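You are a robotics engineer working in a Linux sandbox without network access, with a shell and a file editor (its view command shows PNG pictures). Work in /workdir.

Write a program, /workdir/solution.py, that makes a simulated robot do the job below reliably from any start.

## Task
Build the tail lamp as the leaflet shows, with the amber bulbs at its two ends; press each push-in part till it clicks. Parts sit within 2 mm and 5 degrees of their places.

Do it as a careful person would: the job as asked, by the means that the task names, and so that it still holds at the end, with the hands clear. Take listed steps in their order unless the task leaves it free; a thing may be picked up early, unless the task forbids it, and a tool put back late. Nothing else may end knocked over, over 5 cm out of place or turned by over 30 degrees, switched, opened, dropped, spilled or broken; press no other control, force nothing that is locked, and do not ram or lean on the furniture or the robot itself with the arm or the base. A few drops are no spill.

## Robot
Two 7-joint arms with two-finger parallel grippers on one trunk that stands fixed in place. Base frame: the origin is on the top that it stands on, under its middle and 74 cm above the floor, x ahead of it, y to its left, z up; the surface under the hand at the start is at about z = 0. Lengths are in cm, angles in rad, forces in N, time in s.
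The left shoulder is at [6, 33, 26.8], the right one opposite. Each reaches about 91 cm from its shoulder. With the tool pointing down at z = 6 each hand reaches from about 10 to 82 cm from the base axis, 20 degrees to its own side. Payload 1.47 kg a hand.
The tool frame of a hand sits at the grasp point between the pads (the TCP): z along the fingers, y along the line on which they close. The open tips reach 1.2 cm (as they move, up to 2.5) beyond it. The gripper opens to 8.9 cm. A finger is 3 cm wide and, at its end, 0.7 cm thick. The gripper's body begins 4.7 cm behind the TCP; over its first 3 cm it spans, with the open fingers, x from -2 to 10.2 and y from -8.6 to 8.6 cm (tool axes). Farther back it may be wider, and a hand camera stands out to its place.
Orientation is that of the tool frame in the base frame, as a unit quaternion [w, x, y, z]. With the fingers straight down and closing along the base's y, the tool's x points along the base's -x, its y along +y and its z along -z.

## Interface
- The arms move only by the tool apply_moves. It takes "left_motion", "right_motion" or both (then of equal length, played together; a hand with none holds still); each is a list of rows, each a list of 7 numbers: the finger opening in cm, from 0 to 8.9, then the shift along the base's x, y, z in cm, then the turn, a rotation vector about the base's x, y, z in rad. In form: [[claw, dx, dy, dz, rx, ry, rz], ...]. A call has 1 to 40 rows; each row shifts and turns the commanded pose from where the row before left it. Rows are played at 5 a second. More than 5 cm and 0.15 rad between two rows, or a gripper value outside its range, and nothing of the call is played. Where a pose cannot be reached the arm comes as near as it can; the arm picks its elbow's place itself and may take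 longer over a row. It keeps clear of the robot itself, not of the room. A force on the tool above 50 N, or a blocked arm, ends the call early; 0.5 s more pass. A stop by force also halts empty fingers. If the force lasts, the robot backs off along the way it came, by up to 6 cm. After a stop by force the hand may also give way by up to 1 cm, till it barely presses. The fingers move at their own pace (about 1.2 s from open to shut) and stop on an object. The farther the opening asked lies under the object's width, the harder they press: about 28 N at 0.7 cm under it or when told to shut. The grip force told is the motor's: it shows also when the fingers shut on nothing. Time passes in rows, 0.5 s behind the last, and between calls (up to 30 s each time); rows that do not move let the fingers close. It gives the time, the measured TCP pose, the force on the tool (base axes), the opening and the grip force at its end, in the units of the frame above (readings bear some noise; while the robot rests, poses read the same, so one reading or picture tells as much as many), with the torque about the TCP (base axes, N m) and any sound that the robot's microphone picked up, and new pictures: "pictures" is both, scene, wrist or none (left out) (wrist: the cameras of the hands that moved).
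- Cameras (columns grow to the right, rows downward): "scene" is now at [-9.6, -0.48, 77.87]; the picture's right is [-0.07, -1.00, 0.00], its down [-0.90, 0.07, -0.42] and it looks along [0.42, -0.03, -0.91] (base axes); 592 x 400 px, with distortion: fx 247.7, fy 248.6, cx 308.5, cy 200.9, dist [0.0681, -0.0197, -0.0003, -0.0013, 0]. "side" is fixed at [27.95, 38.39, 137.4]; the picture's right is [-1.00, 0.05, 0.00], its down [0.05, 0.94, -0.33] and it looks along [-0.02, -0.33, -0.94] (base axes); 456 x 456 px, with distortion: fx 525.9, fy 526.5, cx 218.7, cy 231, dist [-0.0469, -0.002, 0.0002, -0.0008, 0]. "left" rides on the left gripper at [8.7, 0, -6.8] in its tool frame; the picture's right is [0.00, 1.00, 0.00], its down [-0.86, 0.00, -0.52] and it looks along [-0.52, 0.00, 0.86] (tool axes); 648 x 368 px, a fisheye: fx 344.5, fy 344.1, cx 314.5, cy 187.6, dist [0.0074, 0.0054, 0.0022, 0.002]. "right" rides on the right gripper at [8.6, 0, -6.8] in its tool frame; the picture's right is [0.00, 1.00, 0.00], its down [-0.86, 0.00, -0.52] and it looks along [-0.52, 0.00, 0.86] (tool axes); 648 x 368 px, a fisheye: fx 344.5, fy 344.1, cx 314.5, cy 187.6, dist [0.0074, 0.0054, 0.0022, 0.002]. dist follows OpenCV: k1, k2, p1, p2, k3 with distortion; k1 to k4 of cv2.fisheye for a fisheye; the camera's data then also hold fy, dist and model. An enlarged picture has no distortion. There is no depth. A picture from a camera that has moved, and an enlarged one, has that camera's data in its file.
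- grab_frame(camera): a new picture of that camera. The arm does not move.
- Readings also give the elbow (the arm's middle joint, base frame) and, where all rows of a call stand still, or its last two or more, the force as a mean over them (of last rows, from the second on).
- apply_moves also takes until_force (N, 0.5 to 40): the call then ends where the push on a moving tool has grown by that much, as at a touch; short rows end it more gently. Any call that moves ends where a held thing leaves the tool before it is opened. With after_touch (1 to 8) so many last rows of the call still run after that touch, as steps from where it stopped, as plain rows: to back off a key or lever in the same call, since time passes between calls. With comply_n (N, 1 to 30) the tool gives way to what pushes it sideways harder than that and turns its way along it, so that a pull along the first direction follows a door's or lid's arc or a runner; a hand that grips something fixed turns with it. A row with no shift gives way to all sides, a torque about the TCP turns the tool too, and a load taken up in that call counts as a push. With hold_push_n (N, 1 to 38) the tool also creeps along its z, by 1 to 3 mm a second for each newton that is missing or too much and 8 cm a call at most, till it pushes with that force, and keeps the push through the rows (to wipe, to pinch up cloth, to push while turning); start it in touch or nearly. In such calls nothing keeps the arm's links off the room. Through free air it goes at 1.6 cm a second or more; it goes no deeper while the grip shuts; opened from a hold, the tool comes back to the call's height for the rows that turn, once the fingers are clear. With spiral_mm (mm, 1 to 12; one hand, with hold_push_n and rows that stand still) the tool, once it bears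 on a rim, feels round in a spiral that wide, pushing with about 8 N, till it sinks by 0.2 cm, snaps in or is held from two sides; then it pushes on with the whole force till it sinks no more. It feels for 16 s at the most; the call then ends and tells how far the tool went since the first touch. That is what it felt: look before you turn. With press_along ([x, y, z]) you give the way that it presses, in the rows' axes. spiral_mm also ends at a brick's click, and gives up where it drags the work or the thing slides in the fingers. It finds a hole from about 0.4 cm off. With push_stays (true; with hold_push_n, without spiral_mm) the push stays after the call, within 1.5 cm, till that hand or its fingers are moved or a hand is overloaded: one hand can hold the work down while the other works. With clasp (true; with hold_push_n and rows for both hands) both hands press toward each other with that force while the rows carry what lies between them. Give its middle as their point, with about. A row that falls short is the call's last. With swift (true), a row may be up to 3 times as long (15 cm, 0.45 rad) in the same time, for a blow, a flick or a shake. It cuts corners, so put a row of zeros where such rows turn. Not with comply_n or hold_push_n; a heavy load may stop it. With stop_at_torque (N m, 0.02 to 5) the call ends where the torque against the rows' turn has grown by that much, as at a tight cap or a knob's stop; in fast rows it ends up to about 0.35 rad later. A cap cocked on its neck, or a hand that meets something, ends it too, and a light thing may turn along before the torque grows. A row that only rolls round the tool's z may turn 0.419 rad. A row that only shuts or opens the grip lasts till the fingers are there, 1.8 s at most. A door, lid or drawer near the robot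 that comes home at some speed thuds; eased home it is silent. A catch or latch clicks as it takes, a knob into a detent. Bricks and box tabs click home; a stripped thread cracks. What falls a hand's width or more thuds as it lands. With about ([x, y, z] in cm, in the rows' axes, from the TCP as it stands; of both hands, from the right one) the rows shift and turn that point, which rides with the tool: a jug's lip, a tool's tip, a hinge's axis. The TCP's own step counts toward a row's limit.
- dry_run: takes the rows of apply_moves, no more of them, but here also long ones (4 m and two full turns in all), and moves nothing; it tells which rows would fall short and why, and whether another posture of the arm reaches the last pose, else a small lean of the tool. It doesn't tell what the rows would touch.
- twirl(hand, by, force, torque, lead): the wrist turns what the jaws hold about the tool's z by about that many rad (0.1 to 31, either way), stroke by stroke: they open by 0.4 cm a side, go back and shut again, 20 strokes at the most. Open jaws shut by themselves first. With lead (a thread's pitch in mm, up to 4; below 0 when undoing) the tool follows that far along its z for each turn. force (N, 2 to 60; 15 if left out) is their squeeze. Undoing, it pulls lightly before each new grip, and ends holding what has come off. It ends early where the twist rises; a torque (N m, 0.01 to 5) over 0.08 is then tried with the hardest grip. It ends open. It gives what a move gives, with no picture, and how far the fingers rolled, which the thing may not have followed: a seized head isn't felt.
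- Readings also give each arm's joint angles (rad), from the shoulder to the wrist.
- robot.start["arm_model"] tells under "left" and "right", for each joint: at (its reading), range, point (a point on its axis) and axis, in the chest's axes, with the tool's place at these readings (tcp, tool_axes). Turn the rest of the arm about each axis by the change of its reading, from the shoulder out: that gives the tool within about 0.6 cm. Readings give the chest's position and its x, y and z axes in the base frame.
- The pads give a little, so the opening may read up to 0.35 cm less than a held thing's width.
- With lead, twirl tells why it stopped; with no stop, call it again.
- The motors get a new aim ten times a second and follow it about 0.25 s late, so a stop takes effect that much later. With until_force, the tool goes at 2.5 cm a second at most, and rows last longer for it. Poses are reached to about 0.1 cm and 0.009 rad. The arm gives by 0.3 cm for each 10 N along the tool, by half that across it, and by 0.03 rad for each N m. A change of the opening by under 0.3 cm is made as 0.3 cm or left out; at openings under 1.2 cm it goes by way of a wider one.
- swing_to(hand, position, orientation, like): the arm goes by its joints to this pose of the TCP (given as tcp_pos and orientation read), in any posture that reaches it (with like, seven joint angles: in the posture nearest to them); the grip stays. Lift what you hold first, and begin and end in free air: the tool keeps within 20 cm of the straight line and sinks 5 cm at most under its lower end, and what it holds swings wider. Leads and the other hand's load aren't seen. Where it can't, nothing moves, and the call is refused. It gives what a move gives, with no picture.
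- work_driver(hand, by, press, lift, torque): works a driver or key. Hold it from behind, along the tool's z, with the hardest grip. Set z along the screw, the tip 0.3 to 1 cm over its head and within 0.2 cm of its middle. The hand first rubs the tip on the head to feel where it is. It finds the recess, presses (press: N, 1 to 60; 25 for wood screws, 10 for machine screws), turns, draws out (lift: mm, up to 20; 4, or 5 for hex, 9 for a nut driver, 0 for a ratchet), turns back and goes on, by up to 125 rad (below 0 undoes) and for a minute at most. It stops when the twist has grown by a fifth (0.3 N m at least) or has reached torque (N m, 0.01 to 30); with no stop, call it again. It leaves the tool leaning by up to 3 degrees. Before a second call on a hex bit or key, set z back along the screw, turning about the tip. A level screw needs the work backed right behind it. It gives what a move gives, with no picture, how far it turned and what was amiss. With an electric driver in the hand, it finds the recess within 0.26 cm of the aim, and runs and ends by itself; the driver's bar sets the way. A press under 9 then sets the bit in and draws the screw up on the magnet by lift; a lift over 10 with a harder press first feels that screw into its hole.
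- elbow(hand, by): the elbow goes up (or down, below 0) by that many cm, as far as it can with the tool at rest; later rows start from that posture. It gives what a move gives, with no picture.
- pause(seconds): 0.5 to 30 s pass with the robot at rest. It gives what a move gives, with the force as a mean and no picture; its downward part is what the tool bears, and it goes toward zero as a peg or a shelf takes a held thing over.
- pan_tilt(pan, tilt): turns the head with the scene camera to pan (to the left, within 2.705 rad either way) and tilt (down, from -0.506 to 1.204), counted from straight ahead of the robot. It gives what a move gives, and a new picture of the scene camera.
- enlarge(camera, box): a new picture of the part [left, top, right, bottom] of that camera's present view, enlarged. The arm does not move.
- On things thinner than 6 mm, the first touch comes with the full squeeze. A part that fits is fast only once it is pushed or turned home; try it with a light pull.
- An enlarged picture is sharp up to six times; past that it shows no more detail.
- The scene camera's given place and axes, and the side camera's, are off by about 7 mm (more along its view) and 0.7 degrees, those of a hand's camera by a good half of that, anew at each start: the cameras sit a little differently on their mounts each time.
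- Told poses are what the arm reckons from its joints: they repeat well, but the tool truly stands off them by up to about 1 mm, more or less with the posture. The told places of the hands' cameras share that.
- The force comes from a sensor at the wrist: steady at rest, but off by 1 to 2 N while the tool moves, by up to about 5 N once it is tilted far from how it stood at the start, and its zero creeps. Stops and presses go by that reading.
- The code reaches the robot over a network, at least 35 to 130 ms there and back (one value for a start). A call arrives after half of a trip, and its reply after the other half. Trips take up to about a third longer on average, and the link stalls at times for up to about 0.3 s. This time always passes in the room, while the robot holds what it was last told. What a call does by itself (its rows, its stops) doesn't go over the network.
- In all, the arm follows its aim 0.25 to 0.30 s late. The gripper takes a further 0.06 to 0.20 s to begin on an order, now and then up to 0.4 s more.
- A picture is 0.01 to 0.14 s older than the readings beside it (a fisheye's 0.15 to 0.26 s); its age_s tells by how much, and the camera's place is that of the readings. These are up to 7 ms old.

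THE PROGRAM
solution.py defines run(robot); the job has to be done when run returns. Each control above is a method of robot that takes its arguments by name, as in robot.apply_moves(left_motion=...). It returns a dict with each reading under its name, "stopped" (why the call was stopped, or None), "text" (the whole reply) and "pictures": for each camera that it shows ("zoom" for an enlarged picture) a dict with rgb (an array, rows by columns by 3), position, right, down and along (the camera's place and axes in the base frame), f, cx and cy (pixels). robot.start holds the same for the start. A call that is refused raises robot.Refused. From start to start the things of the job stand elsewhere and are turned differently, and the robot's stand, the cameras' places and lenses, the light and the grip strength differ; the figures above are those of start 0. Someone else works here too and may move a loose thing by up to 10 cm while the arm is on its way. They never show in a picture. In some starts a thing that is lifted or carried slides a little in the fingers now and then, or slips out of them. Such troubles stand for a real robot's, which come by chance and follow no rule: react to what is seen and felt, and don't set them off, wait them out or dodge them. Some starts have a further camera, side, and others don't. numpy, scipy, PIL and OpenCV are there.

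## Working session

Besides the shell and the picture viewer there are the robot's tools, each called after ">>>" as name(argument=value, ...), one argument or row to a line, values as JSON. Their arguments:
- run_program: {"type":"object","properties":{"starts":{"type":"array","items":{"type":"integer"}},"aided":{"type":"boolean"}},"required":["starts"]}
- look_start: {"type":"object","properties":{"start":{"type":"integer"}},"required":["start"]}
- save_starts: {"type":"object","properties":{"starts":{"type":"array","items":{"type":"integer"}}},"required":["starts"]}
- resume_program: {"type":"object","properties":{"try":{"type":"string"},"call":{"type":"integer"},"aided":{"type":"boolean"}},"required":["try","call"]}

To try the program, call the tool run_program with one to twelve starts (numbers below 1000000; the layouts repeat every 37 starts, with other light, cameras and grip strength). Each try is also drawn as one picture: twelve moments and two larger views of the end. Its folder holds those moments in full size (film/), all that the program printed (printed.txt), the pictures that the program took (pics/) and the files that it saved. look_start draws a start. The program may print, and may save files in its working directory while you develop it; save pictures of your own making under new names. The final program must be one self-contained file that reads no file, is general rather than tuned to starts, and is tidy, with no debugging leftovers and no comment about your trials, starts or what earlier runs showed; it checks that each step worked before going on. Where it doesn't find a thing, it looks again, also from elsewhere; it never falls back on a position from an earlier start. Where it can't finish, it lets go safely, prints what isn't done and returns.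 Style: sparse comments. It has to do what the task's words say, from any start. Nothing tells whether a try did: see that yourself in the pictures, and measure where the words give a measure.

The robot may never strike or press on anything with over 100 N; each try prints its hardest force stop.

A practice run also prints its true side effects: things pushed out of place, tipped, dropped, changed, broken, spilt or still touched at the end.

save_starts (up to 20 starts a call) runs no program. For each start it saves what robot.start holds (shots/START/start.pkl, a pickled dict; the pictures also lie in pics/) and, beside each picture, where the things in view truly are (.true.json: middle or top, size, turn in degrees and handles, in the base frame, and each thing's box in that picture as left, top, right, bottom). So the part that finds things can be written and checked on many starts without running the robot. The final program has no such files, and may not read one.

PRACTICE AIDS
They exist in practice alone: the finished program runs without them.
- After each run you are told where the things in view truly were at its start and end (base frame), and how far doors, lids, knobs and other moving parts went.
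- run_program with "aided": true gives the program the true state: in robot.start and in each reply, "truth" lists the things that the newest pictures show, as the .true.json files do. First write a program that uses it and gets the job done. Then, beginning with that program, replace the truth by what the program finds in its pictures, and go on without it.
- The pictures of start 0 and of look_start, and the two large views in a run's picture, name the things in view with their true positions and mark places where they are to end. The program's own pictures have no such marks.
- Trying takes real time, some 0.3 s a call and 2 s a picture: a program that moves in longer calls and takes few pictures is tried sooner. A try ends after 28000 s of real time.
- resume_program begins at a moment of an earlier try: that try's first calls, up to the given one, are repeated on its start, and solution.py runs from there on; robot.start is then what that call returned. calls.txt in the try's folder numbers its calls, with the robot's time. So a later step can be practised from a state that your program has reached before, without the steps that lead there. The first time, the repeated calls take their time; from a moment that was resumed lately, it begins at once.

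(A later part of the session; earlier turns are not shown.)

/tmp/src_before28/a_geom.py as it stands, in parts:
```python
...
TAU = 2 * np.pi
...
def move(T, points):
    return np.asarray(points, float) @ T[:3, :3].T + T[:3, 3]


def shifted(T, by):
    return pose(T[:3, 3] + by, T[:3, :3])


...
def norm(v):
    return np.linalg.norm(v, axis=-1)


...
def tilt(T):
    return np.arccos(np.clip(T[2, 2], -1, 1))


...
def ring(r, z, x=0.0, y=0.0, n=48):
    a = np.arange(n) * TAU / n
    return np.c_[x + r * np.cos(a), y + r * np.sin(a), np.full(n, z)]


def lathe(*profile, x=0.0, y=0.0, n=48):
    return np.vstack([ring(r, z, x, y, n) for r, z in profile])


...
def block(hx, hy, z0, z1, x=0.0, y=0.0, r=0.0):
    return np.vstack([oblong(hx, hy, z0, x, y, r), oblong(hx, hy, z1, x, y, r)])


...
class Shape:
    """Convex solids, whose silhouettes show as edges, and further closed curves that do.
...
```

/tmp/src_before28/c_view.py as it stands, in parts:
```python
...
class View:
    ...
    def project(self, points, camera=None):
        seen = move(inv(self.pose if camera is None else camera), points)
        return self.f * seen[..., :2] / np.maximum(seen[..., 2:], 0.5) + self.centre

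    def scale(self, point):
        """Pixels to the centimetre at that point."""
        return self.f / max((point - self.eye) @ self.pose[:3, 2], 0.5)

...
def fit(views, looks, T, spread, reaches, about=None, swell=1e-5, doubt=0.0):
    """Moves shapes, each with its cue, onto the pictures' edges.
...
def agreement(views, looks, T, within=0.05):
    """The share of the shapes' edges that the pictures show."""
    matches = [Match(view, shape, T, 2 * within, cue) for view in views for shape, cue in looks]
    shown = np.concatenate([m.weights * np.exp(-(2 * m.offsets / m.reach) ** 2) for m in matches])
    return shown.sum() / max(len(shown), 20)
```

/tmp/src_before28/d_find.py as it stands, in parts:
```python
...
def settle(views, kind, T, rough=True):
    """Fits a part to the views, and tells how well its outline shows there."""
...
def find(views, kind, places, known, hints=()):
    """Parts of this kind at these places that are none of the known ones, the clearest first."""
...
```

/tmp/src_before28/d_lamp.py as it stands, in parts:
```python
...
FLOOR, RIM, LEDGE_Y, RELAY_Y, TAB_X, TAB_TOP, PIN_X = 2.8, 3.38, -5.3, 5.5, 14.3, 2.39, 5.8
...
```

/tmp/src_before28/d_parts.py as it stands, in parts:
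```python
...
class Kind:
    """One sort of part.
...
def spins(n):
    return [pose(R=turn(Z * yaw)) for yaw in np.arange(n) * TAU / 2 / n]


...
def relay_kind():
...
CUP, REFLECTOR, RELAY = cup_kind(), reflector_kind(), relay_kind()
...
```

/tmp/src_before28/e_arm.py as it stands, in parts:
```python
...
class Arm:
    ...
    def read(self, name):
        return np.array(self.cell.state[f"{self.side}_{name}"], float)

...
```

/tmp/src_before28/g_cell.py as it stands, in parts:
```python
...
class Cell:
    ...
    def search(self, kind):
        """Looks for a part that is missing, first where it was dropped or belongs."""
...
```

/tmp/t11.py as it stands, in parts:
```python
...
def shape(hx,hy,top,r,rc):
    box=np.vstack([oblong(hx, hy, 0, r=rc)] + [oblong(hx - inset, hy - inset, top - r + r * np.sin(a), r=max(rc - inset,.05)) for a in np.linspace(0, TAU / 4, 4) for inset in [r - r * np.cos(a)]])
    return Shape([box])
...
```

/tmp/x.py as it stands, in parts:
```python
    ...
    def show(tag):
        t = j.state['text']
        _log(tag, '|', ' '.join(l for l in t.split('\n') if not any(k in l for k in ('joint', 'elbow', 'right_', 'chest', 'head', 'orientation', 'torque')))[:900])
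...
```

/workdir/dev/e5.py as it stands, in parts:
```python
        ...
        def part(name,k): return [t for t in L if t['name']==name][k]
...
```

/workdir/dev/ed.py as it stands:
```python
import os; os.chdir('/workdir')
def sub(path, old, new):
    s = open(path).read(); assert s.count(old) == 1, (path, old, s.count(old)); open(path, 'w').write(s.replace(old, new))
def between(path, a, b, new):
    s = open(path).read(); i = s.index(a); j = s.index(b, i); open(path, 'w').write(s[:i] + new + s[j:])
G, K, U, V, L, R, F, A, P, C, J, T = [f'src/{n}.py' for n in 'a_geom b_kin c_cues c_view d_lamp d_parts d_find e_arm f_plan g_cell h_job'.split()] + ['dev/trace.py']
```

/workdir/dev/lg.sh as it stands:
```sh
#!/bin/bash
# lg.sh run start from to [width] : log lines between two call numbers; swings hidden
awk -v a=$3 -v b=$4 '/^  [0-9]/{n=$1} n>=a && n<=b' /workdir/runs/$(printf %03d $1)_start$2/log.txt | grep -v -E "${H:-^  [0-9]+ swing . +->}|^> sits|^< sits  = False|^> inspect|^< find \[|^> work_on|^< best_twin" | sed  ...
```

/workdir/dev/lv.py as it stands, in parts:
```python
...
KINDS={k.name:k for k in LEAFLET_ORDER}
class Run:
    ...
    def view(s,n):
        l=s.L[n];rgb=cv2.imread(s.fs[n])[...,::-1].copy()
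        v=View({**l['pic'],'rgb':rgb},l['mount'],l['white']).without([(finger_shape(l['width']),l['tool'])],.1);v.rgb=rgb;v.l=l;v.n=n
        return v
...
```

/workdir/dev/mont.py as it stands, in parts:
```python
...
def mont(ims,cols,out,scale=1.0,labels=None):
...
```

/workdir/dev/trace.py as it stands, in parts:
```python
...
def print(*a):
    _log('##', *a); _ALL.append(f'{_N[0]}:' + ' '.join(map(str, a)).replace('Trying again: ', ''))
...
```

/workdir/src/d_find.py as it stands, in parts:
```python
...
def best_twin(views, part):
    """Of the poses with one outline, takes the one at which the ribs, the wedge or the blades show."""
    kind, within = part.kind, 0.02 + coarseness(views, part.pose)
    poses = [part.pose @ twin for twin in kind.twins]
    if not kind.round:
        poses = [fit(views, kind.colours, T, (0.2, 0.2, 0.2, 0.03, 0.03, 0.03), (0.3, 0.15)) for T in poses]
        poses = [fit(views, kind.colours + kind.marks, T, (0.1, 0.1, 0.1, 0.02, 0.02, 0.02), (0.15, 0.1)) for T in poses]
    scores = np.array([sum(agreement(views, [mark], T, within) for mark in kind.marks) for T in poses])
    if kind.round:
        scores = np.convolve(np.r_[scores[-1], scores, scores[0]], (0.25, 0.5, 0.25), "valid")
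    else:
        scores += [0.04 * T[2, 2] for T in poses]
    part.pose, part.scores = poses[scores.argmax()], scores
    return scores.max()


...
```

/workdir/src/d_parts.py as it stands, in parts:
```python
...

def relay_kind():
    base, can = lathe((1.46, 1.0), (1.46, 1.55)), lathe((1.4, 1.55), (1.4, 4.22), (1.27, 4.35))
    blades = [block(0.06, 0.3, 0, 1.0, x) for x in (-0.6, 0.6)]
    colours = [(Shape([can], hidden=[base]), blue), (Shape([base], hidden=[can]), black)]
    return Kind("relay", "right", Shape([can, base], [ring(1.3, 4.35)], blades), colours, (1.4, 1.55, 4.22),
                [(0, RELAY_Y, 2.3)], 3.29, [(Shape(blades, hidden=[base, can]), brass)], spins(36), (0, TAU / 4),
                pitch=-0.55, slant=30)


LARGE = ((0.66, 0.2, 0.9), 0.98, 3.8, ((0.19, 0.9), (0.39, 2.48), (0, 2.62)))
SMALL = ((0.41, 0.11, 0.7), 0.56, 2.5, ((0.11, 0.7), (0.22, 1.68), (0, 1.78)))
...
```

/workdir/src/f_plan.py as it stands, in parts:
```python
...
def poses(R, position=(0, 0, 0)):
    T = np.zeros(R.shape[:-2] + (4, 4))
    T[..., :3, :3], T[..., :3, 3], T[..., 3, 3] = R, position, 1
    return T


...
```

View /workdir/pics/m.png

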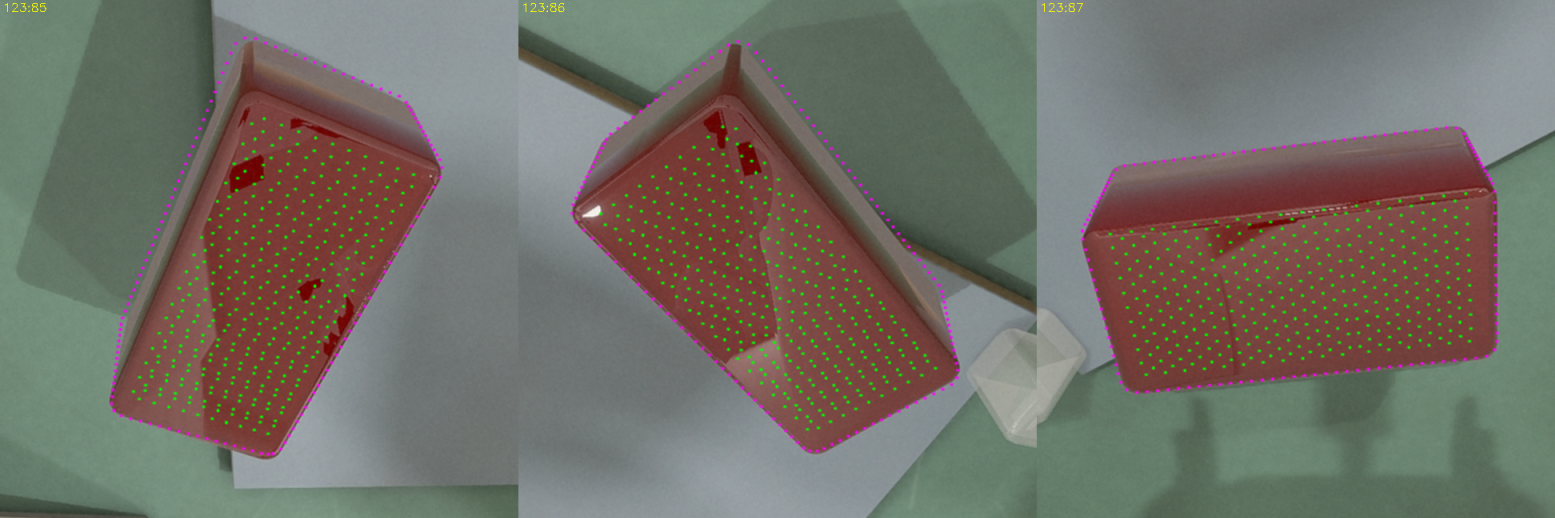

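```bash
cd /workdir && cat > /tmp/rl.py <<'E'
exec(open('/workdir/dev/lv.py').read())
import re
def sets(name,runs=(26,27)):
    for run in runs:
        for d in sorted(glob.glob(f'runs/{run:03d}_start*')):
            st=int(d.split('start')[1]); R=Run(run,st)
            for l in open(d+'/log.txt'):
                m=re.match(r'< inspect +=? *\[\w+ \[(.*?)\]\] <'+name,l)
                if m:
                    vs=[R.view(int(x[1:])) for x in m[1].split()]
                    yield run,st,vs,vs[0].l['fits'][0][1]
if 'rl.py' in sys.argv[0]:
  k=KINDS[sys.argv[1]]
  for run,st,vs,T in sets(k.name):
    edge=[(k.shape,None)]
    out=[T,settle(vs,k,T).pose]
    out.append(fit(vs,k.looks,T,(0.2,0.2,0.2,0.05,0.05,0.05),(0.3,0.2,0.1,0.06),swell=k.swell))
    out.append(fit(vs,edge,T,(0.2,0.2,0.2,0.05,0.05,0.05),(0.3,0.2,0.1,0.06),swell=k.swell))
    print(st,' | '.join('t%.1f z%.2f a%.2f'%(np.degrees(tilt(U)),move(U,k.shape.middle)[2],agreement(vs,edge,U,.04)) for U in out),flush=True)
E
python /tmp/rl.py "red lens"
```

```text
74 t0.1 z3.08 a0.54 | t0.3 z3.15 a0.67 | t0.3 z3.15 a0.68 | t0.3 z3.17 a0.67
75 t0.6 z3.05 a0.41 | t0.1 z3.15 a0.43 | t0.1 z3.15 a0.44 | t0.1 z3.16 a0.43
81 t0.8 z3.06 a0.52 | t0.3 z3.15 a0.61 | t0.3 z3.15 a0.61 | t0.3 z3.16 a0.59
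82 t0.9 z2.15 a0.60 | t0.2 z2.24 a0.73 | t0.2 z2.24 a0.73 | t0.1 z2.25 a0.73
84 t6.8 z2.82 a0.37 | t9.6 z3.00 a0.49 | t8.3 z2.96 a0.67 | t8.5 z3.00 a0.70
87 t6.1 z2.71 a0.51 | t7.2 z2.77 a0.73 | t7.2 z2.77 a0.73 | t7.3 z2.78 a0.73
88 t2.4 z3.09 a0.41 | t0.2 z3.15 a0.62 | t0.2 z3.15 a0.62 | t0.2 z3.17 a0.59
88 t6.2 z2.80 a0.40 | t7.0 z2.93 a0.55 | t7.0 z2.93 a0.56 | t7.0 z2.94 a0.54
89 t9.6 z2.85 a0.52 | t9.1 z2.97 a0.62 | t9.2 z2.97 a0.62 | t9.0 z2.98 a0.59
90 t0.6 z3.07 a0.54 | t0.5 z3.14 a0.71 | t0.5 z3.14 a0.71 | t0.5 z3.15 a0.70
91 t2.3 z3.05 a0.41 | t0.5 z3.08 a0.77 | t0.5 z3.08 a0.77 | t0.5 z3.10 a0.76
92 t8.8 z3.04 a0.56 | t8.8 z3.11 a0.70 | t8.8 z3.10 a0.70 | t8.6 z3.12 a0.68
93 t0.9 z3.08 a0.59 | t0.4 z3.13 a0.69 | t0.4 z3.13 a0.69 | t0.4 z3.15 a0.69
113 t1.6 z3.07 a0.33 | t0.6 z3.19 a0.47 | t0.9 z3.21 a0.44 | t0.9 z3.22 a0.45
114 t89.0 z2.81 a0.28 | t87.2 z2.82 a0.32 | t88.1 z2.81 a0.34 | t88.7 z2.81 a0.36
114 t6.6 z2.91 a0.49 | t13.5 z3.30 a0.29 | t7.9 z3.00 a0.62 | t7.9 z3.00 a0.60
115 t0.4 z3.08 a0.36 | t0.7 z3.17 a0.56 | t0.7 z3.17 a0.56 | t0.5 z3.19 a0.53
116 t2.8 z3.12 a0.45 | t0.4 z3.13 a0.64 | t0.4 z3.13 a0.64 | t0.5 z3.13 a0.66
117 t1.3 z3.11 a0.50 | t0.2 z3.18 a0.59 | t0.2 z3.18 a0.59 | t0.2 z3.19 a0.56
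120 t14.4 z2.77 a0.30 | t15.3 z2.88 a0.59 | t15.3 z2.88 a0.60 | t16.3 z2.93 a0.64
123 t3.9 z3.05 a0.47 | t0.5 z3.13 a0.68 | t0.4 z3.12 a0.69 | t0.4 z3.13 a0.69
128 t3.5 z3.12 a0.38 | t0.8 z3.14 a0.65 | t0.8 z3.14 a0.65 | t0.5 z3.16 a0.62
129 t7.0 z3.04 a0.39 | t9.9 z3.31 a0.29 | t8.9 z3.10 a0.59 | t8.6 z3.12 a0.57
130 t0.7 z3.05 a0.52 | t0.2 z3.14 a0.53 | t0.2 z3.14 a0.54 | t0.1 z3.16 a0.52
130 t3.4 z2.14 a0.38 | t1.3 z2.20 a0.61 | t1.3 z2.20 a0.61 | t1.3 z2.22 a0.63
91 t2.3 z3.08 a0.45 | t0.3 z3.11 a0.67 | t0.3 z3.11 a0.66 | t0.2 z3.11 a0.68
93 t0.6 z3.09 a0.56 | t0.2 z3.16 a0.65 | t0.2 z3.16 a0.66 | t0.1 z3.18 a0.62
```

```bash
cd /workdir && for k in "indicator lens" "small lens"; do python /tmp/rl.py "$k" | awk -F'|' '{split($1,a," "); split($3,b," "); t0=substr(a[2],2); t1=substr(b[1],2); g0=substr(a[4],2); g1=substr(b[3],2); n++; s0+=g0; s1+=g1; if (t0-t1>0.8 || t1-t0>0.8 || g1<g0-0.03) print $1 "|" $3} END{print n, s0/n, s1/n}'; done
```

```text
91 t11.5 z2.94 a0.59 | t10.7 z2.95 a0.65 
113 t0.3 z3.21 a0.50 | t1.2 z3.19 a0.57 
128 t11.8 z2.95 a0.53 | t10.6 z2.95 a0.60 
91 t11.7 z2.96 a0.55 | t10.7 z2.96 a0.61 
48 0.616875 0.675833
113 t18.0 z2.24 a0.58 | t16.9 z2.22 a0.60 
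113 t1.6 z1.64 a0.68 | t0.2 z1.58 a0.71 
32 0.769375 0.780312
```

```bash
cd /workdir && sh dev/lg.sh 27 123 878 965 150 | grep -v "^ *<[a-z].* s0\.[0-9]*>$" | grep -v "^< direct .*s1.00" | grep -v "\[0 0 0\] ->.* g0 $" | head -70; python dev/lv.py 27 123:195,196,197,202,203 c=3 s=.7
```

```text
 878 l [0 0 1] -> [34.2 -14.03 11.47] t2 F[0.5 0 -0.4] w0.00 g23 
< inspect = [right [V189 V190 V191]] <relay [30.94 -42.29 2.14] t4 y60 s0.60>
< direct <relay [30.94 -42.29 2.14] t4 y60 s0.60> {[38.09 1.01 2.3 ] t0 y-83} = [0.55 {[0.39 -0.87 4.92] t160 y-66} 2.80 {[38.09 1.01 2.1 ] t0 y97}] p
> pick right <relay [30.94 -42.29 2.14] t4 y60 s0.60> {[0.39 -0.87 4.92] t160 y-66} 2.80
 892 r [0.01 0.15 -6.73]  -> [31.74 -42.4 4.98] t17 F[-0.3 0.4 0.1] w3.47 g0 
 893 r [0 0 0] -> [31.76 -42.4 4.99] t17 F[-0.2 0.6 0 ] w2.79 g27 
 894 r [0 0 8.87] -> [31.73 -42.5 13.91] t17 F[-0.4 0.7 -0.3] w2.79 g28 
< find_held V192 = <relay [-0.31 0.04 3.26] t165 y134 s0.81> moved [-0.36 0.04 0.29] [-0.85 -0.03 -2.66]
> insert right {[0 5.5 2.3] t0 y0}
> line_up right {[0 5.5 2.3] t0 y0} 0
< find_held V193 = <relay [-0.31 0.04 3.26] t165 y134 s0.81> moved [0 0 0] [0 0 0]
< refit_housing [V193] = [{[32.57 0.18 0.01] t0 y-83} 0.95] moved [-0.06 -0.15 0.01] 0.004
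< line_up = [{[38.72 1.79 7.55] t165 y52} True]
 901 r [-0.05 -0.11 -6.89]  -> [38.74 1.78 8.35] t15 F[-0.7 0.5 0.4] w2.79 g27 STOP touch 
 902 r [0 0 0] hold_push_n=8 spiral_mm=3 -> [38.33 1.22 8.16] t15 F[0.2 -0.4 1.9] w2.75 g26 STOP it sank and bears again, or is held from two sides [-
 903 r [0 0 5.75] -> [38.43 1.31 13.91] t15 F[-0.2 0.6 -0.2] w2.75 g26 
< find_held V194 = <relay [-0.2 0.02 3.19] t158 y123 s0.90> moved [0.11 -0.02 -0.07] [-0.06 0.11 -0.17]
> line_up right {[0 5.5 2.3] t0 y0} 0.12
< find_held V195 = <relay [-0.2 0.02 3.19] t158 y123 s0.90> moved [0 0 0] [0 0 0]
< refit_housing [V195] = [{[32.59 0.18 0.01] t0 y-83} 0.95] moved [0.01 0.01 0.01] 0.001
< line_up = [{[38.94 1.91 7.37] t158 y49} True]
 910 r [-0.02 0.02 -6.88]  -> [38.89 1.88 8.19] t22 F[-0.5 0.5 0.4] w2.75 g26 STOP touch 
 911 r [0 0 0] hold_push_n=8 spiral_mm=3 -> [38.78 1.75 7.91] t23 F[-1.4 -5.9 8.2] w2.75 g26 [-0.15, -0.16, -0.24]
 912 r [0 0 6.21] -> [38.72 2.06 13.93] t22 F[-0.2 0.7 -0.5] w2.75 g26 
< find_held V196 = <relay [-0.22 0.02 3.15] t158 y123 s0.89> moved [-0.01 -0.01 -0.04] [0 0.01 0 ]
> line_up right {[0 5.5 2.3] t0 y0} -0.12
< find_held V197 = <relay [-0.22 0.02 3.15] t158 y123 s0.89> moved [0 0 0] [0 0 0]
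< refit_housing [V197] = [{[32.57 0.19 0.01] t0 y-83} 0.93] moved [-0.01 0.01 0.01] 0.000
< line_up = [{[39.16 1.69 7.32] t158 y35} True]
 919 r [-0.05 0.01 -6.93]  -> [39.23 1.72 8.14] t22 F[-0.2 0.3 0.8] w2.75 g26 STOP touch 
 920 r [0 0 0] hold_push_n=8 spiral_mm=3 -> [38.94 1.55 7.94] t23 F[-0.4 -0.1 7.2] w2.75 g26 [-0.33, -0.21, -0.19]
 921 r [0 0 6.12] -> [38.9 1.49 13.77] t23 F[-0.2 0.5 -0.3] w2.75 g27 
< find_held V198 = <relay [-0.2 0.01 3.15] t157 y123 s0.94> moved [0.01 -0.01 0 ] [0 0.01 0 ]
## Trying again: the relay does not find its seat.
> put_aside right
> set_down right {[48.01 -0.51 5 ] t157 y-90}
 926 r [0 0 -9.25]  -> [48.03 -0.54 4.79] t23 F[0 0.8 0.3] w2.75 g27 STOP touch 
 928 r [0 0 6.79] -> [47.98 -0.54 11.57] t23 F[-0.2 0.4 0.1] w3.77 g0 
< inspect = [right [V199 V200 V201]] <relay [48.1 0.56 2.16] t1 y140 s1.00>
> pick left <relay [48.1 0.56 2.16] t1 y140 s1.00> {[0.04 0.77 4.99] t160 y87} 2.80
 942 l [-0.02 0.02 -6.57]  -> [47.62 0 4.98] t19 F[0.4 0.9 0.2] w3.47 g0 
 943 l [0 0 0] -> [47.63 -0.01 5 ] t19 F[0.8 1 0.5] w2.75 g27 
 944 l [0 0 8.71] -> [47.67 0.02 13.8 ] t19 F[0.8 0.5 0 ] w2.75 g27 
< find_held V202 = <relay [-0.05 0.01 3.29] t161 y83 s0.87> moved [-0.28 0.01 0.37] [-0.03 -0.01 -0.08]
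> insert left {[0 5.5 2.3] t0 y0}
> line_up left {[0 5.5 2.3] t0 y0} 0
< find_held V203 = <relay [-0.05 0.01 3.29] t161 y83 s0.87> moved [0 0 0] [0 0 0]
< refit_housing [V203] = [{[32.66 0.34 0 ] t0 y-83} 0.93] moved [0.08 0.15 0 ] -0.001
< line_up = [{[39.24 1.02 7.57] t161 y-1} True]
 952 l [0.12 0.16 -6.91]  -> [39.25 1 8.34] t19 F[-0.4 0.4 -0.4] w2.75 g28 STOP touch 
 953 l [0 0 0] hold_push_n=8 spiral_mm=3 -> [38.92 1.07 7.8 ] t19 F[1.1 0.1 -0.1] w2.75 g27 STOP it sank and bears again, or is held from two sides [-
 954 l [0 0 0] hold_push_n=5 -> [38.95 1.06 7.8 ] t20 F[-0.8 1.9 4.8] w2.75 g28 
 956 l [0 0 4.03] -> [38.87 1.04 11.66] t19 F[-0.3 0.6 -0.8] w3.37 g0 
< insert = False
> press left relay {[0 5.5 2.3] t0 y0}
 957 l [0 0 0] -> [38.87 1.04 11.65] t19 F[-0.3 0.7 -0.8] w0.00 g23 
 959 l [0 0 -2.71]  -> [38.11 0.99 9.32] t0 F[0.2 0.7 0.2] w0.00 g23 STOP touch 
 960 l [0 0 0] hold_push_n=17.6 -> [38.17 0.93 8.79] t1 F[-3.6 4.3 18.3] w0.00 g22 HEARD snap 
 961 l [0 0 0] hold_push_n=32 -> [38.13 0.98 8.77] t0 F[-2.5 3.1 33.3] w0.00 g22 
 962 l [0.46 -0.46 3.92] -> [37.98 0.99 10.96] t1 F[0 0.4 0.3] w0.00 g23 
< press = True
< work_on = True
## The tail lamp is built.
```

View /workdir/pics/m.png

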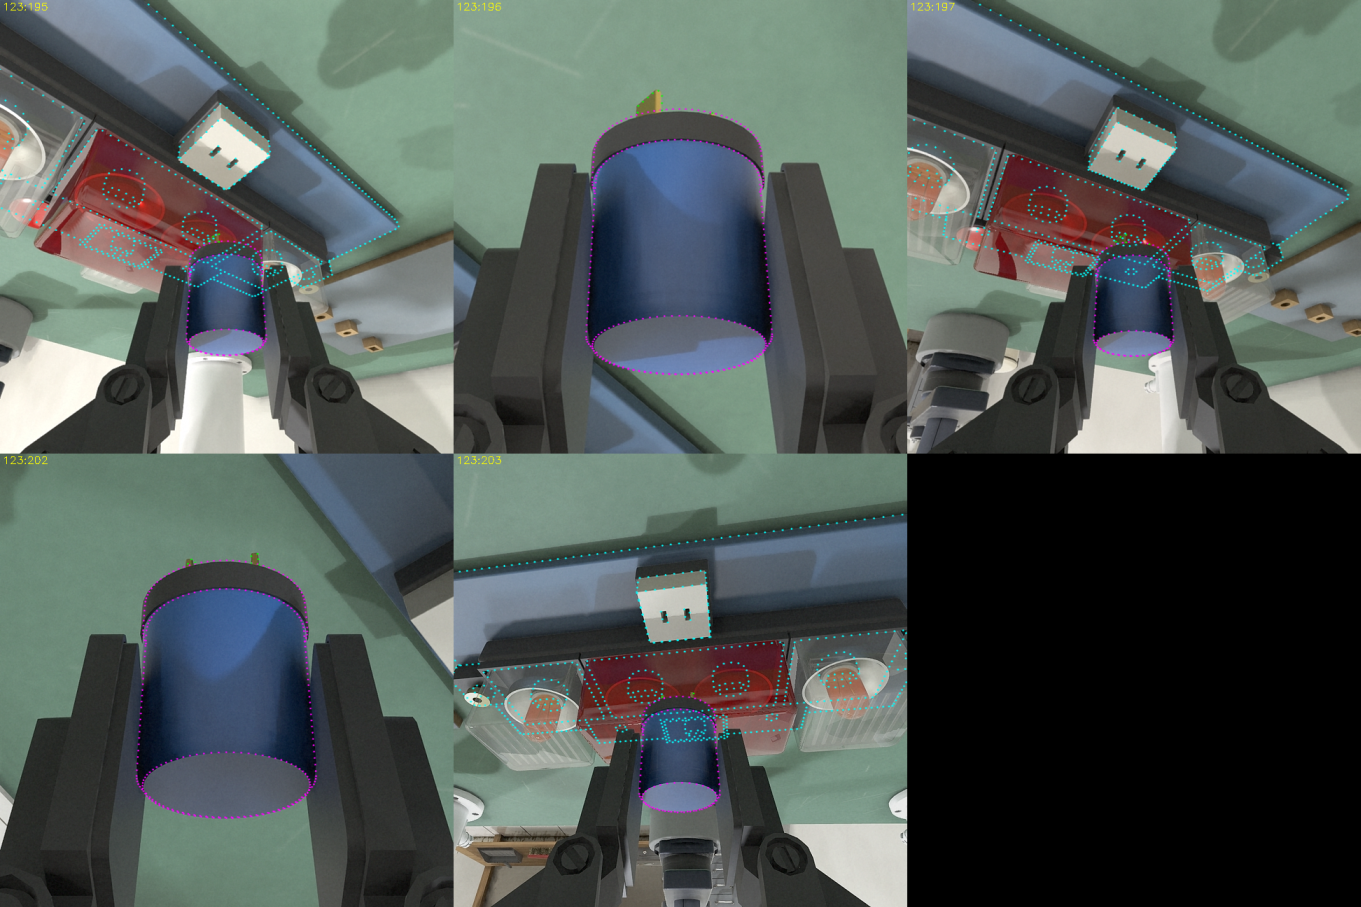

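```bash
cd /workdir && python - <<'E'
import glob,re,collections
import numpy as np
np.set_printoptions(precision=2,suppress=True,linewidth=200)
D=collections.defaultdict(list)
for f in sorted(glob.glob('runs/02[67]_start*/log.txt')):
    L=open(f).read().split('\n')
    for i,l in enumerate(L):
        m=re.match(r'> pick (\w+) <(.*?) \[',l)
        if not m: continue
        rec=None; sp=0; tap=0; first=None
        for x in L[i+1:i+90]:
            if x.startswith(('> set_down','< insert','##')): break
            g=re.search(r'< find_held V(\d+) = <.*? t(\d+) .* s([\d.]+)> moved \[(.*?)\]',x)
            if g and rec is None: rec=(f[5:17],g[1],int(g[2]),float(g[3]),np.array(g[4].split(),float))
            if 'spiral' in x: sp+=1; first=first or x.split('[')[-1]
        if rec: D[m[2]].append((*rec,sp,first))
for k,v in D.items():
    mv=np.array([r[4] for r in v]); sp=np.array([r[5] for r in v]); big=np.linalg.norm(mv,axis=1)>.2
    print(k,len(v),'median moved',np.median(mv,0),'big',big.sum(),'spirals',(sp>0).sum(),'spirals when big',(sp[big]>0).sum())
for k in D:
  for r in D[k]:
    if np.linalg.norm(r[4])>.2 or k=='relay' and r[5]: print(k,*r)
E
```

```text
reflector cup 96 median moved [0.   0.01 0.01] big 0 spirals 1 spirals when big 0
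amber bulb 47 median moved [-0.01  0.01 -0.02] big 1 spirals 2 spirals when big 0
clear bulb 47 median moved [0.01 0.01 0.  ] big 0 spirals 5 spirals when big 0
small bulb 24 median moved [0.01 0.02 0.  ] big 0 spirals 2 spirals when big 0
indicator lens 48 median moved [-0.01  0.01  0.01] big 1 spirals 5 spirals when big 0
red lens 25 median moved [-0.02  0.   -0.02] big 1 spirals 2 spirals when big 0
small lens 24 median moved [-0.01  0.    0.  ] big 2 spirals 10 spirals when big 0
round reflector 49 median moved [-0.01  0.   -0.01] big 2 spirals 11 spirals when big 0
grommet 53 median moved [-0.02  0.   -0.01] big 2 spirals 0 spirals when big 0
steel collar 50 median moved [0.   0.01 0.  ] big 1 spirals 15 spirals when big 0
relay 26 median moved [-0.03  0.01  0.04] big 10 spirals 26 spirals when big 10
amber bulb 027_start115 53 176 0.92 [-0.04  0.04 -0.42] 0 None
indicator lens 026_start84/ 107 180 0.73 [-0.03 -0.    0.4 ] 0 None
red lens 026_start84/ 112 179 0.73 [-0.02  0.    0.5 ] 0 None
small lens 026_start81/ 96 139 0.97 [-0.3   0.01  0.05] 0 None
small lens 027_start116 101 176 0.98 [ 0.   -0.01  0.35] 0 None
round reflector 026_start81/ 101 160 0.91 [-0.44  0.    0.05] 0 None
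round reflector 026_start81/ 109 149 0.6 [-0.01  0.   -0.41] 0 None
grommet 026_start84/ 150 171 0.88 [-0.39  0.03  0.11] 0 None
grommet 027_start114 146 166 0.88 [-0.12  0.04  0.36] 0 None
steel collar 026_start81/ 136 150 0.67 [-0.    0.06 -0.48] 0 None
relay 026_start74/ 141 160 0.63 [0.   0.02 0.02] 1 -0.07, -0.05, -0.28]
relay 026_start75/ 155 160 0.56 [-0.    0.03  0.02] 1 -0.19, -0.01, -0.51]
relay 026_start81/ 145 160 0.83 [-0.42  0.    0.28] 1 -0.14, -0.05, -0.22]
relay 026_start82/ 132 160 0.92 [-0.31 -0.02  0.18] 1 -0.01, 0.01, -0.78]
relay 026_start84/ 170 150 0.91 [-0.37 -0.02  0.28] 1 -0.42, 0.21, -0.53]
relay 026_start87/ 147 150 0.62 [-0.    0.    0.02] 1 0.06, 0.0, -0.62]
relay 026_start88/ 140 160 0.85 [-0.3   0.03  0.29] 1 -0.46, 0.08, -0.52]
relay 026_start89/ 131 160 0.6 [0.01 0.02 0.05] 1 -0.06, -0.01, -0.34]
relay 026_start90/ 154 151 0.89 [-0.32  0.02  0.26] 1 0.32, -0.05, -0.55]
relay 026_start91/ 163 164 0.59 [-0.02 -0.01  0.09] 1 -0.16, 0.27, -0.52]
relay 026_start92/ 149 159 0.62 [0.01 0.03 0.01] 1 0.0, -0.06, -0.45]
relay 026_start93/ 155 159 0.59 [ 0.02 -0.01  0.05] 1 -0.22, -0.28, -0.36]
relay 027_start113 172 161 0.81 [-0.08  0.02  0.3 ] 1 0.17, 0.2, -0.58]
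relay 027_start114 175 160 0.84 [-0.23  0.03  0.25] 1 -0.39, 0.07, -0.52]
relay 027_start115 153 160 0.6 [-0.03 -0.01 -0.01] 1 -0.04, 0.01, -0.53]
relay 027_start116 136 160 0.65 [-0.02 -0.   -0.02] 1 -0.02, -0.06, -0.4]
relay 027_start117 147 160 0.62 [-0.02  0.02 -0.01] 1 -0.01, 0.0, -0.49]
relay 027_start120 131 160 0.56 [-0.  0.  0.] 2 0.06, -0.06, -0.23]
relay 027_start123 192 165 0.81 [-0.36  0.04  0.29] 3 -0.41, -0.58, -0.21]
relay 027_start123 202 161 0.87 [-0.28  0.01  0.37] 1 -0.37, 0.08, -0.53]
relay 027_start128 134 161 0.63 [-0.04  0.03 -0.02] 3 -0.22, -0.09, -0.06]
relay 027_start129 139 159 0.88 [-0.29  0.    0.3 ] 1 -0.43, -0.2, -0.52]
relay 027_start130 177 160 0.6 [ 0.01 -0.03  0.03] 1 0.02, 0.2, -0.21]
relay 027_start91/ 142 160 0.57 [ 0.01 -0.02  0.03] 1 -0.07, -0.35, -0.21]
relay 027_start93/ 138 162 0.69 [-0.03 -0.    0.03] 1 -0.01, -0.29, -0.02]
relay 027_start93/ 144 160 0.6 [-0.02  0.01 -0.02] 1 0.18, 0.17, -0.34]
```

```bash
cd /workdir && cat > /tmp/rs.py <<'E'
exec(open('/tmp/rl.py').read().split("if 'rl.py'")[0])
from scipy.optimize import least_squares
S=list(sets('relay'))
print(len(S))
def mk(p):
    rc,rb,z0,z1,top,ch=p
    base,can=lathe((rb,z0),(rb,z1)),lathe((rc,z1),(rc,top-ch),(rc-ch,top))
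    return Shape([can,base],[ring(rc-ch*.77,top)]),Shape([can],hidden=[base]),Shape([base],hidden=[can])
p=np.array([1.4,1.46,1.0,1.55,4.35,.13])
Ts=[T for _,_,_,T in S]
def score(p,refit=False):
    sh,c,b=mk(p); looks=[(c,blue),(b,black),(sh,None)]; out=[]
    for i,(_,_,vs,_) in enumerate(S):
        T=fit(vs,looks,Ts[i],(.1,.1,.1,.02,.02,1e-4),(.06,))
        if refit: Ts[i]=T
        out.append(agreement(vs,looks,T,.03))
    return np.mean(out)
S=S[::2];Ts=Ts[::2]
best=score(p,True);print(best)
for rnd,d in enumerate((.03,.015)):
    for k in (0,1,3,4,5):
        for s in (-1,1):
            while True:
                q=p.copy();q[k]+=s*d;v=score(q)
                if v>best+.001: p=q;best=max(v,score(p,True))
                else: break
        print(p.round(3).tolist(),round(best,3),flush=True)
E
timeout 570 python /tmp/rs.py
```

```text
39
0.4487424252590463
[1.37, 1.46, 1.0, 1.55, 4.35, 0.13] 0.478
[1.37, 1.34, 1.0, 1.55, 4.35, 0.13] 0.503
[1.37, 1.34, 1.0, 1.61, 4.35, 0.13] 0.54
[1.37, 1.34, 1.0, 1.61, 4.35, 0.13] 0.54
[1.37, 1.34, 1.0, 1.61, 4.35, 0.13] 0.54
[1.385, 1.34, 1.0, 1.61, 4.35, 0.13] 0.548
[1.385, 1.325, 1.0, 1.61, 4.35, 0.13] 0.55
[1.385, 1.325, 1.0, 1.625, 4.35, 0.13] 0.556
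[1.385, 1.325, 1.0, 1.625, 4.35, 0.13] 0.556
[1.385, 1.325, 1.0, 1.625, 4.35, 0.16] 0.572
```

```bash
cd /workdir && python dev/lv.py 27 113:146,147,148,166,167,168 c=3 s=.8 crop=2.9 g=.55
```

```text
(no output)
```

View /workdir/pics/m.png

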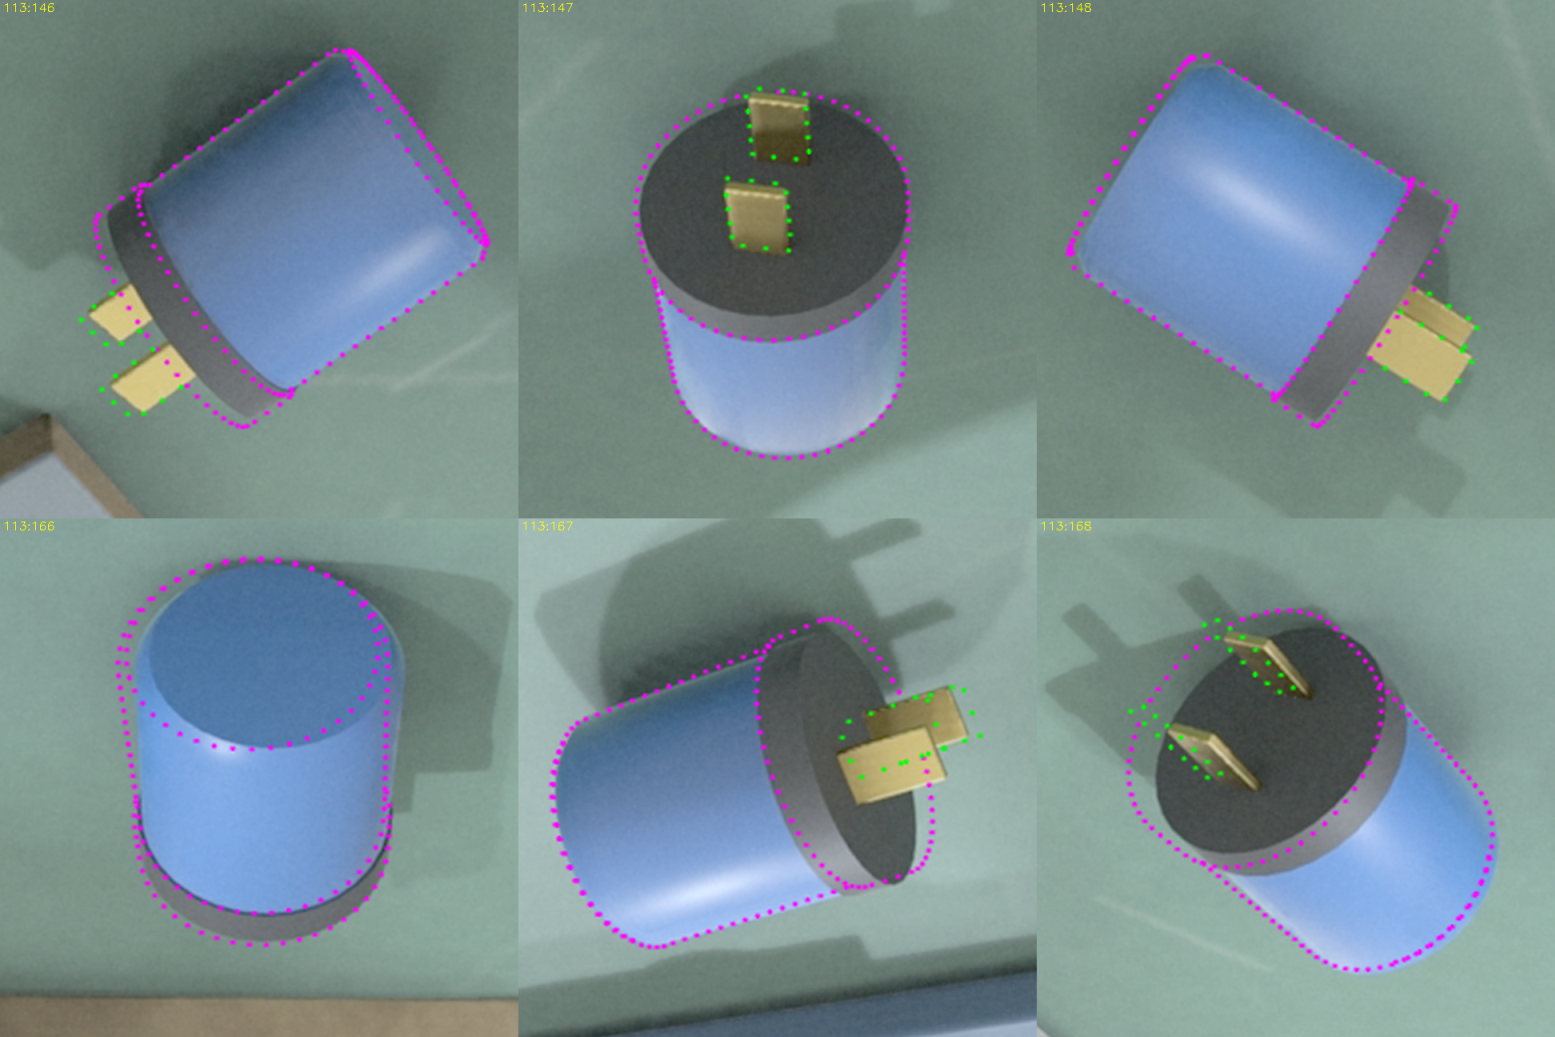

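```bash
cd /workdir && cat > /tmp/rs.py <<'E'
exec(open('/tmp/rl.py').read().split("if 'rl.py'")[0])
S=list(sets('relay'))
S=[s for s in S if tilt(s[3])>.5][:9]+[s for s in S if tilt(s[3])<.5][:4]
print(len(S))
def mk(p):
    rc,rb,z0,z1,top,ch=p
    base,can=lathe((rb,z0),(rb,z1)),lathe((rc,z1),(rc,top-ch),(rc-ch,top))
    blades=[block(.05,.3,0,z0,x) for x in (-.6,.6)]
    return [(Shape([can,base],[ring(rc-ch,top),ring(rb,z0)],blades),None),(Shape([can],hidden=[base]),blue)],[(Shape(blades,hidden=[base,can]),brass)]
p=np.array([1.38,1.43,1.0,1.5,4.2,.15])
Ts=[]
for _,_,vs,T in S:
    lk,mk_=mk(p); T=fit(vs,lk,T,(.3,.3,.3,.1,.1,1e-4),(.4,.25,.15,.08)); Ts.append(fit(vs,lk+mk_,T,(.1,.1,.1,.02,.02,.1),(.15,.08,.05)))
def score(p,refit=False):
    lk,m=mk(p); out=[]
    for i,(_,_,vs,_) in enumerate(S):
        T=fit(vs,lk+m,Ts[i],(.1,.1,.1,.02,.02,.02),(.06,))
        if refit: Ts[i]=T
        out.append(agreement(vs,lk+m,T,.03))
    return np.mean(out)
best=score(p,True);print(best)
for rnd,d in enumerate((.04,.02,.01)):
    for k in (4,3,2,0,1,5):
        for s in (-1,1):
            while True:
                q=p.copy();q[k]+=s*d
                if k==2: q[3:5]+=s*d
                v=score(q)
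                if v>best+.001: p=q;best=max(v,score(p,True))
                else: break
    print(p.round(3).tolist(),round(best,3),flush=True)
lk,m=mk(p)
print([round(move(T,Z*2.5)[2],2) for T in Ts])
ims=[]
for (_,_,vs,_),T in list(zip(S,Ts))[:9:4]:
    for v in vs:
        im=show(v,lk[0][0],T,(255,0,255),(255*(v.rgb/255.)**.6).astype(np.uint8),8);im=show(v,m[0][0],T,(0,255,0),im,8);c=move(T,Z*2.1)
        z=im.shape[0]/(2*2.9*v.scale(c));u=v.project(c)
        ims.append(cv2.warpAffine(im,np.array([[z,0,im.shape[1]/2-z*u[0]],[0,z,im.shape[0]/2-z*u[1]]]),im.shape[1::-1],flags=cv2.INTER_CUBIC))
mont(ims,3,'/workdir/pics/m.png',.6,['']*9)
E
timeout 570 python /tmp/rs.py; cat src/c_cues.py
```

```text
13
0.6238954192036273
[1.38, 1.43, 1.04, 1.54, 4.24, 0.15] 0.63
[1.4, 1.43, 1.04, 1.54, 4.26, 0.15] 0.655
[1.4, 1.43, 1.04, 1.54, 4.25, 0.15] 0.662
[np.float64(1.43), np.float64(1.36), np.float64(2.33), np.float64(1.38), np.float64(1.41), np.float64(1.44), np.float64(1.61), np.float64(1.57), np.float64(1.84), np.float64(3.38), np.float64(2.5), np.float64(3.4), np.float64(2.45)]


# ---------------------------------------------------------------- colour cues (of the logarithms of red, green and blue)

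def light(r, g, b):
    return (r + g + b) / 3


def shade(r, g, b):
    return -light(r, g, b)


def warmth(r, g, b):
    """Alike for the table and the trays, zero for grey."""
    return 0.8 * r - 0.2 * g - 0.6 * b


def green(r, g, b):
    return ramp(g - (r + b) / 2, 0.07, 0.12) * ramp(g - r, 0.06, 0.12) * ramp(g - b, -0.02, 0.04)


def grey(r, g, b):
    return ramp(warmth(r, g, b), -0.13, 0.0) * ramp(warmth(r, g, b), 0.2, 0.08) * ramp(light(r, g, b), 3.9, 4.3)


def glass(r, g, b):
    return 0.7 * grey(r, g, b) + 0.5 * ramp(light(r, g, b), 4.4, 5.4) * ramp(warmth(r, g, b), 0.2, 0.08)


def black(r, g, b):
    return ramp(light(r, g, b), 4.85, 4.15) * ramp(warmth(r, g, b), -0.09, -0.03) * ramp(warmth(r, g, b), 0.25, 0.12)


def amber(r, g, b):
    return ramp(r - g + 0.55 * (b - g), 0.06, 0.22) * ramp(g - b - 0.3 * (r - g), -0.05, 0.1)


def red(r, g, b):
    return ramp(r - g, 0.1, 0.5) * ramp(b - g + 0.45 * (r - g), -0.05, 0.08)


def blue(r, g, b):
    return ramp(b - r, 0.2, 0.6)


def brass(r, g, b):
    return ramp(r - b, -0.05, 0.5)


def zinc(r, g, b):
    return ramp(r - b, -0.02, 0.22) * ramp(r - g + 0.35 * (b - g), 0.05, -0.01)


def wood(r, g, b):
    return ramp(r - b, 0.08, 0.25) * ramp(r - g + 0.55 * (b - g), 0.3, 0.18)
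```

View /workdir/pics/m.png

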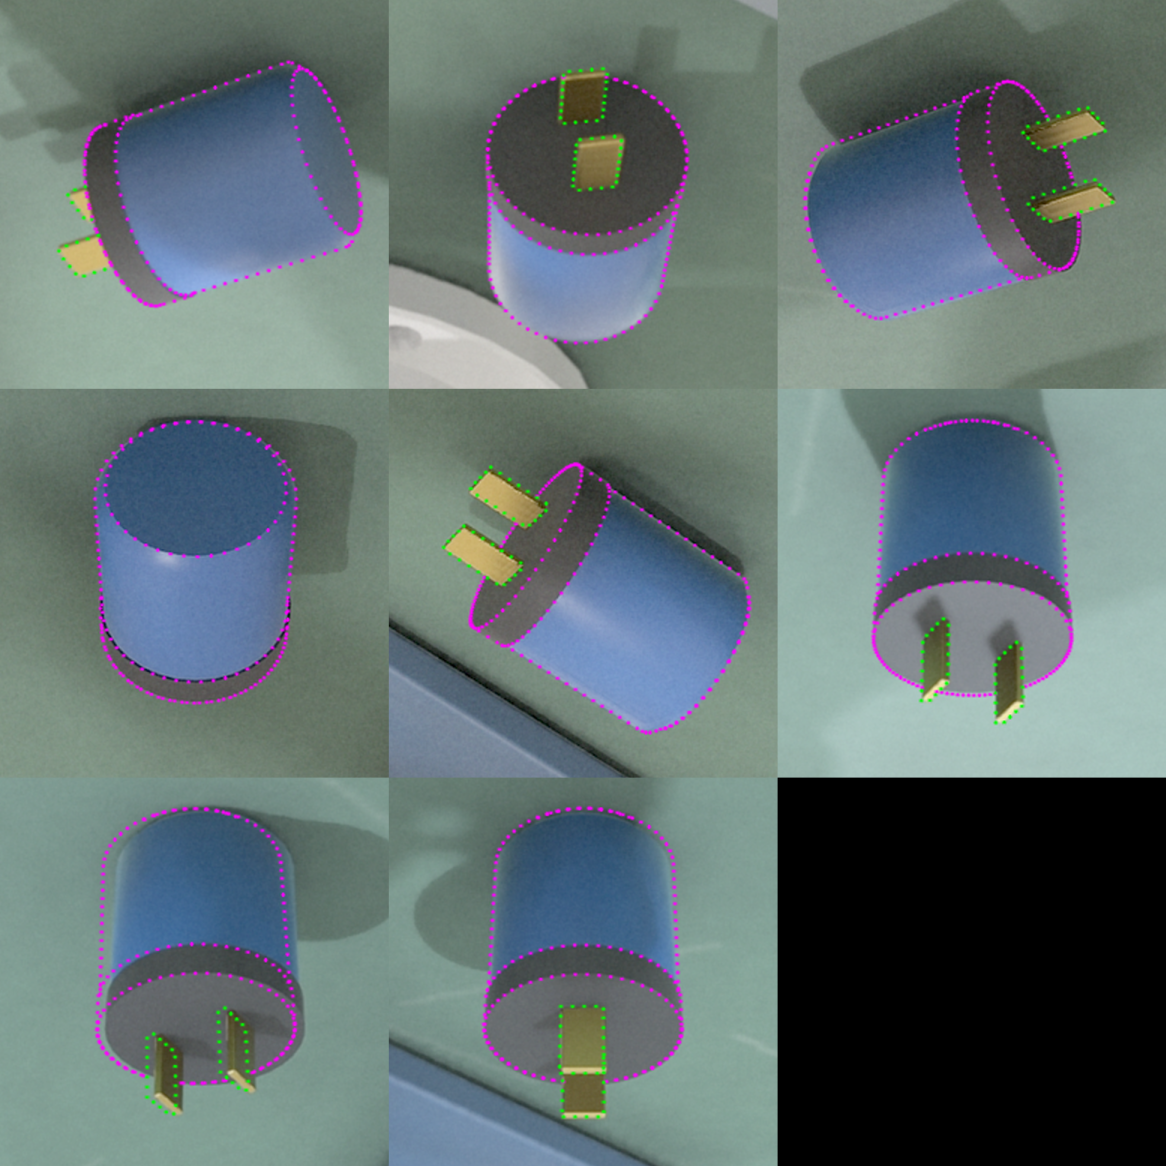

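```bash
cd /workdir && python - <<'E'
exec(open('dev/ed.py').read())
between(R,"def relay_kind():","LARGE = ",'''def relay_kind():
    base, can = lathe((1.43, 1.02), (1.43, 1.52)), lathe((1.385, 1.52), (1.385, 4.07), (1.235, 4.22))
    blades = [block(0.05, 0.3, 0, 1.02, x) for x in (-0.6, 0.6)]
    colours = [(Shape([can], hidden=[base]), blue), (Shape([base], hidden=[can]), black)]
    return Kind("relay", "right", Shape([can, base], [ring(1.235, 4.22), ring(1.43, 1.02)], blades), colours, (1.39, 1.52, 4.07),
                [(0, RELAY_Y, 2.38)], 3.29, [(Shape(blades, hidden=[base, can]), brass)], spins(36), (0, TAU / 4),
                pitch=-0.55, slant=30)


''')
sub(F,"""    part.pose, part.scores = poses[scores.argmax()], scores
    return scores.max()
""","""    part.pose = poses[scores.argmax()]
    if not kind.round:
        part.pose = fit(views, kind.looks, part.pose, (0.2, 0.2, 0.2, 0.05, 0.05, 0.05), (0.3, 0.2, 0.1, 0.06), swell=kind.swell)
    return scores.max()
""")
E
cat > /tmp/rs2.py <<'E'
exec(open('/tmp/rl.py').read().split("if 'rl.py'")[0])
k=RELAY; edge=[(k.shape,None)]; A=[]
for run,st,vs,T in sets('relay'):
    p=find(vs,k,[move(T,k.shape.middle)],[],[shifted(T,.2*X)])[0]
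    U=fit(vs,edge,p.pose,(0.2,0.2,0.2,0.05,0.05,1e-4),(0.3,0.2,0.1,0.06),swell=k.swell)
    V=fit(vs,[k.colours[0]]+edge,p.pose,(0.2,0.2,0.2,0.05,0.05,1e-4),(0.3,0.2,0.1,0.06),swell=k.swell)
    a=[agreement(vs,edge,W,.04) for W in (p.pose,U,V)]; A.append(a)
    if max(a)-a[0]>.04 or a[0]<.55: print(st,len(vs),'t%.0f'%np.degrees(tilt(T)),np.round(a,2),[round(float(norm(move(W,Z)-move(p.pose,Z))),2) for W in (U,V)],flush=True)
print(np.mean(A,0))
E
python /tmp/rs2.py
```

```text
113 3 t88 [0.46 0.6  0.56] [0.05, 0.19]
113 3 t1 [0.5  0.49 0.5 ] [0.04, 0.01]
[0.723 0.727 0.726]
```

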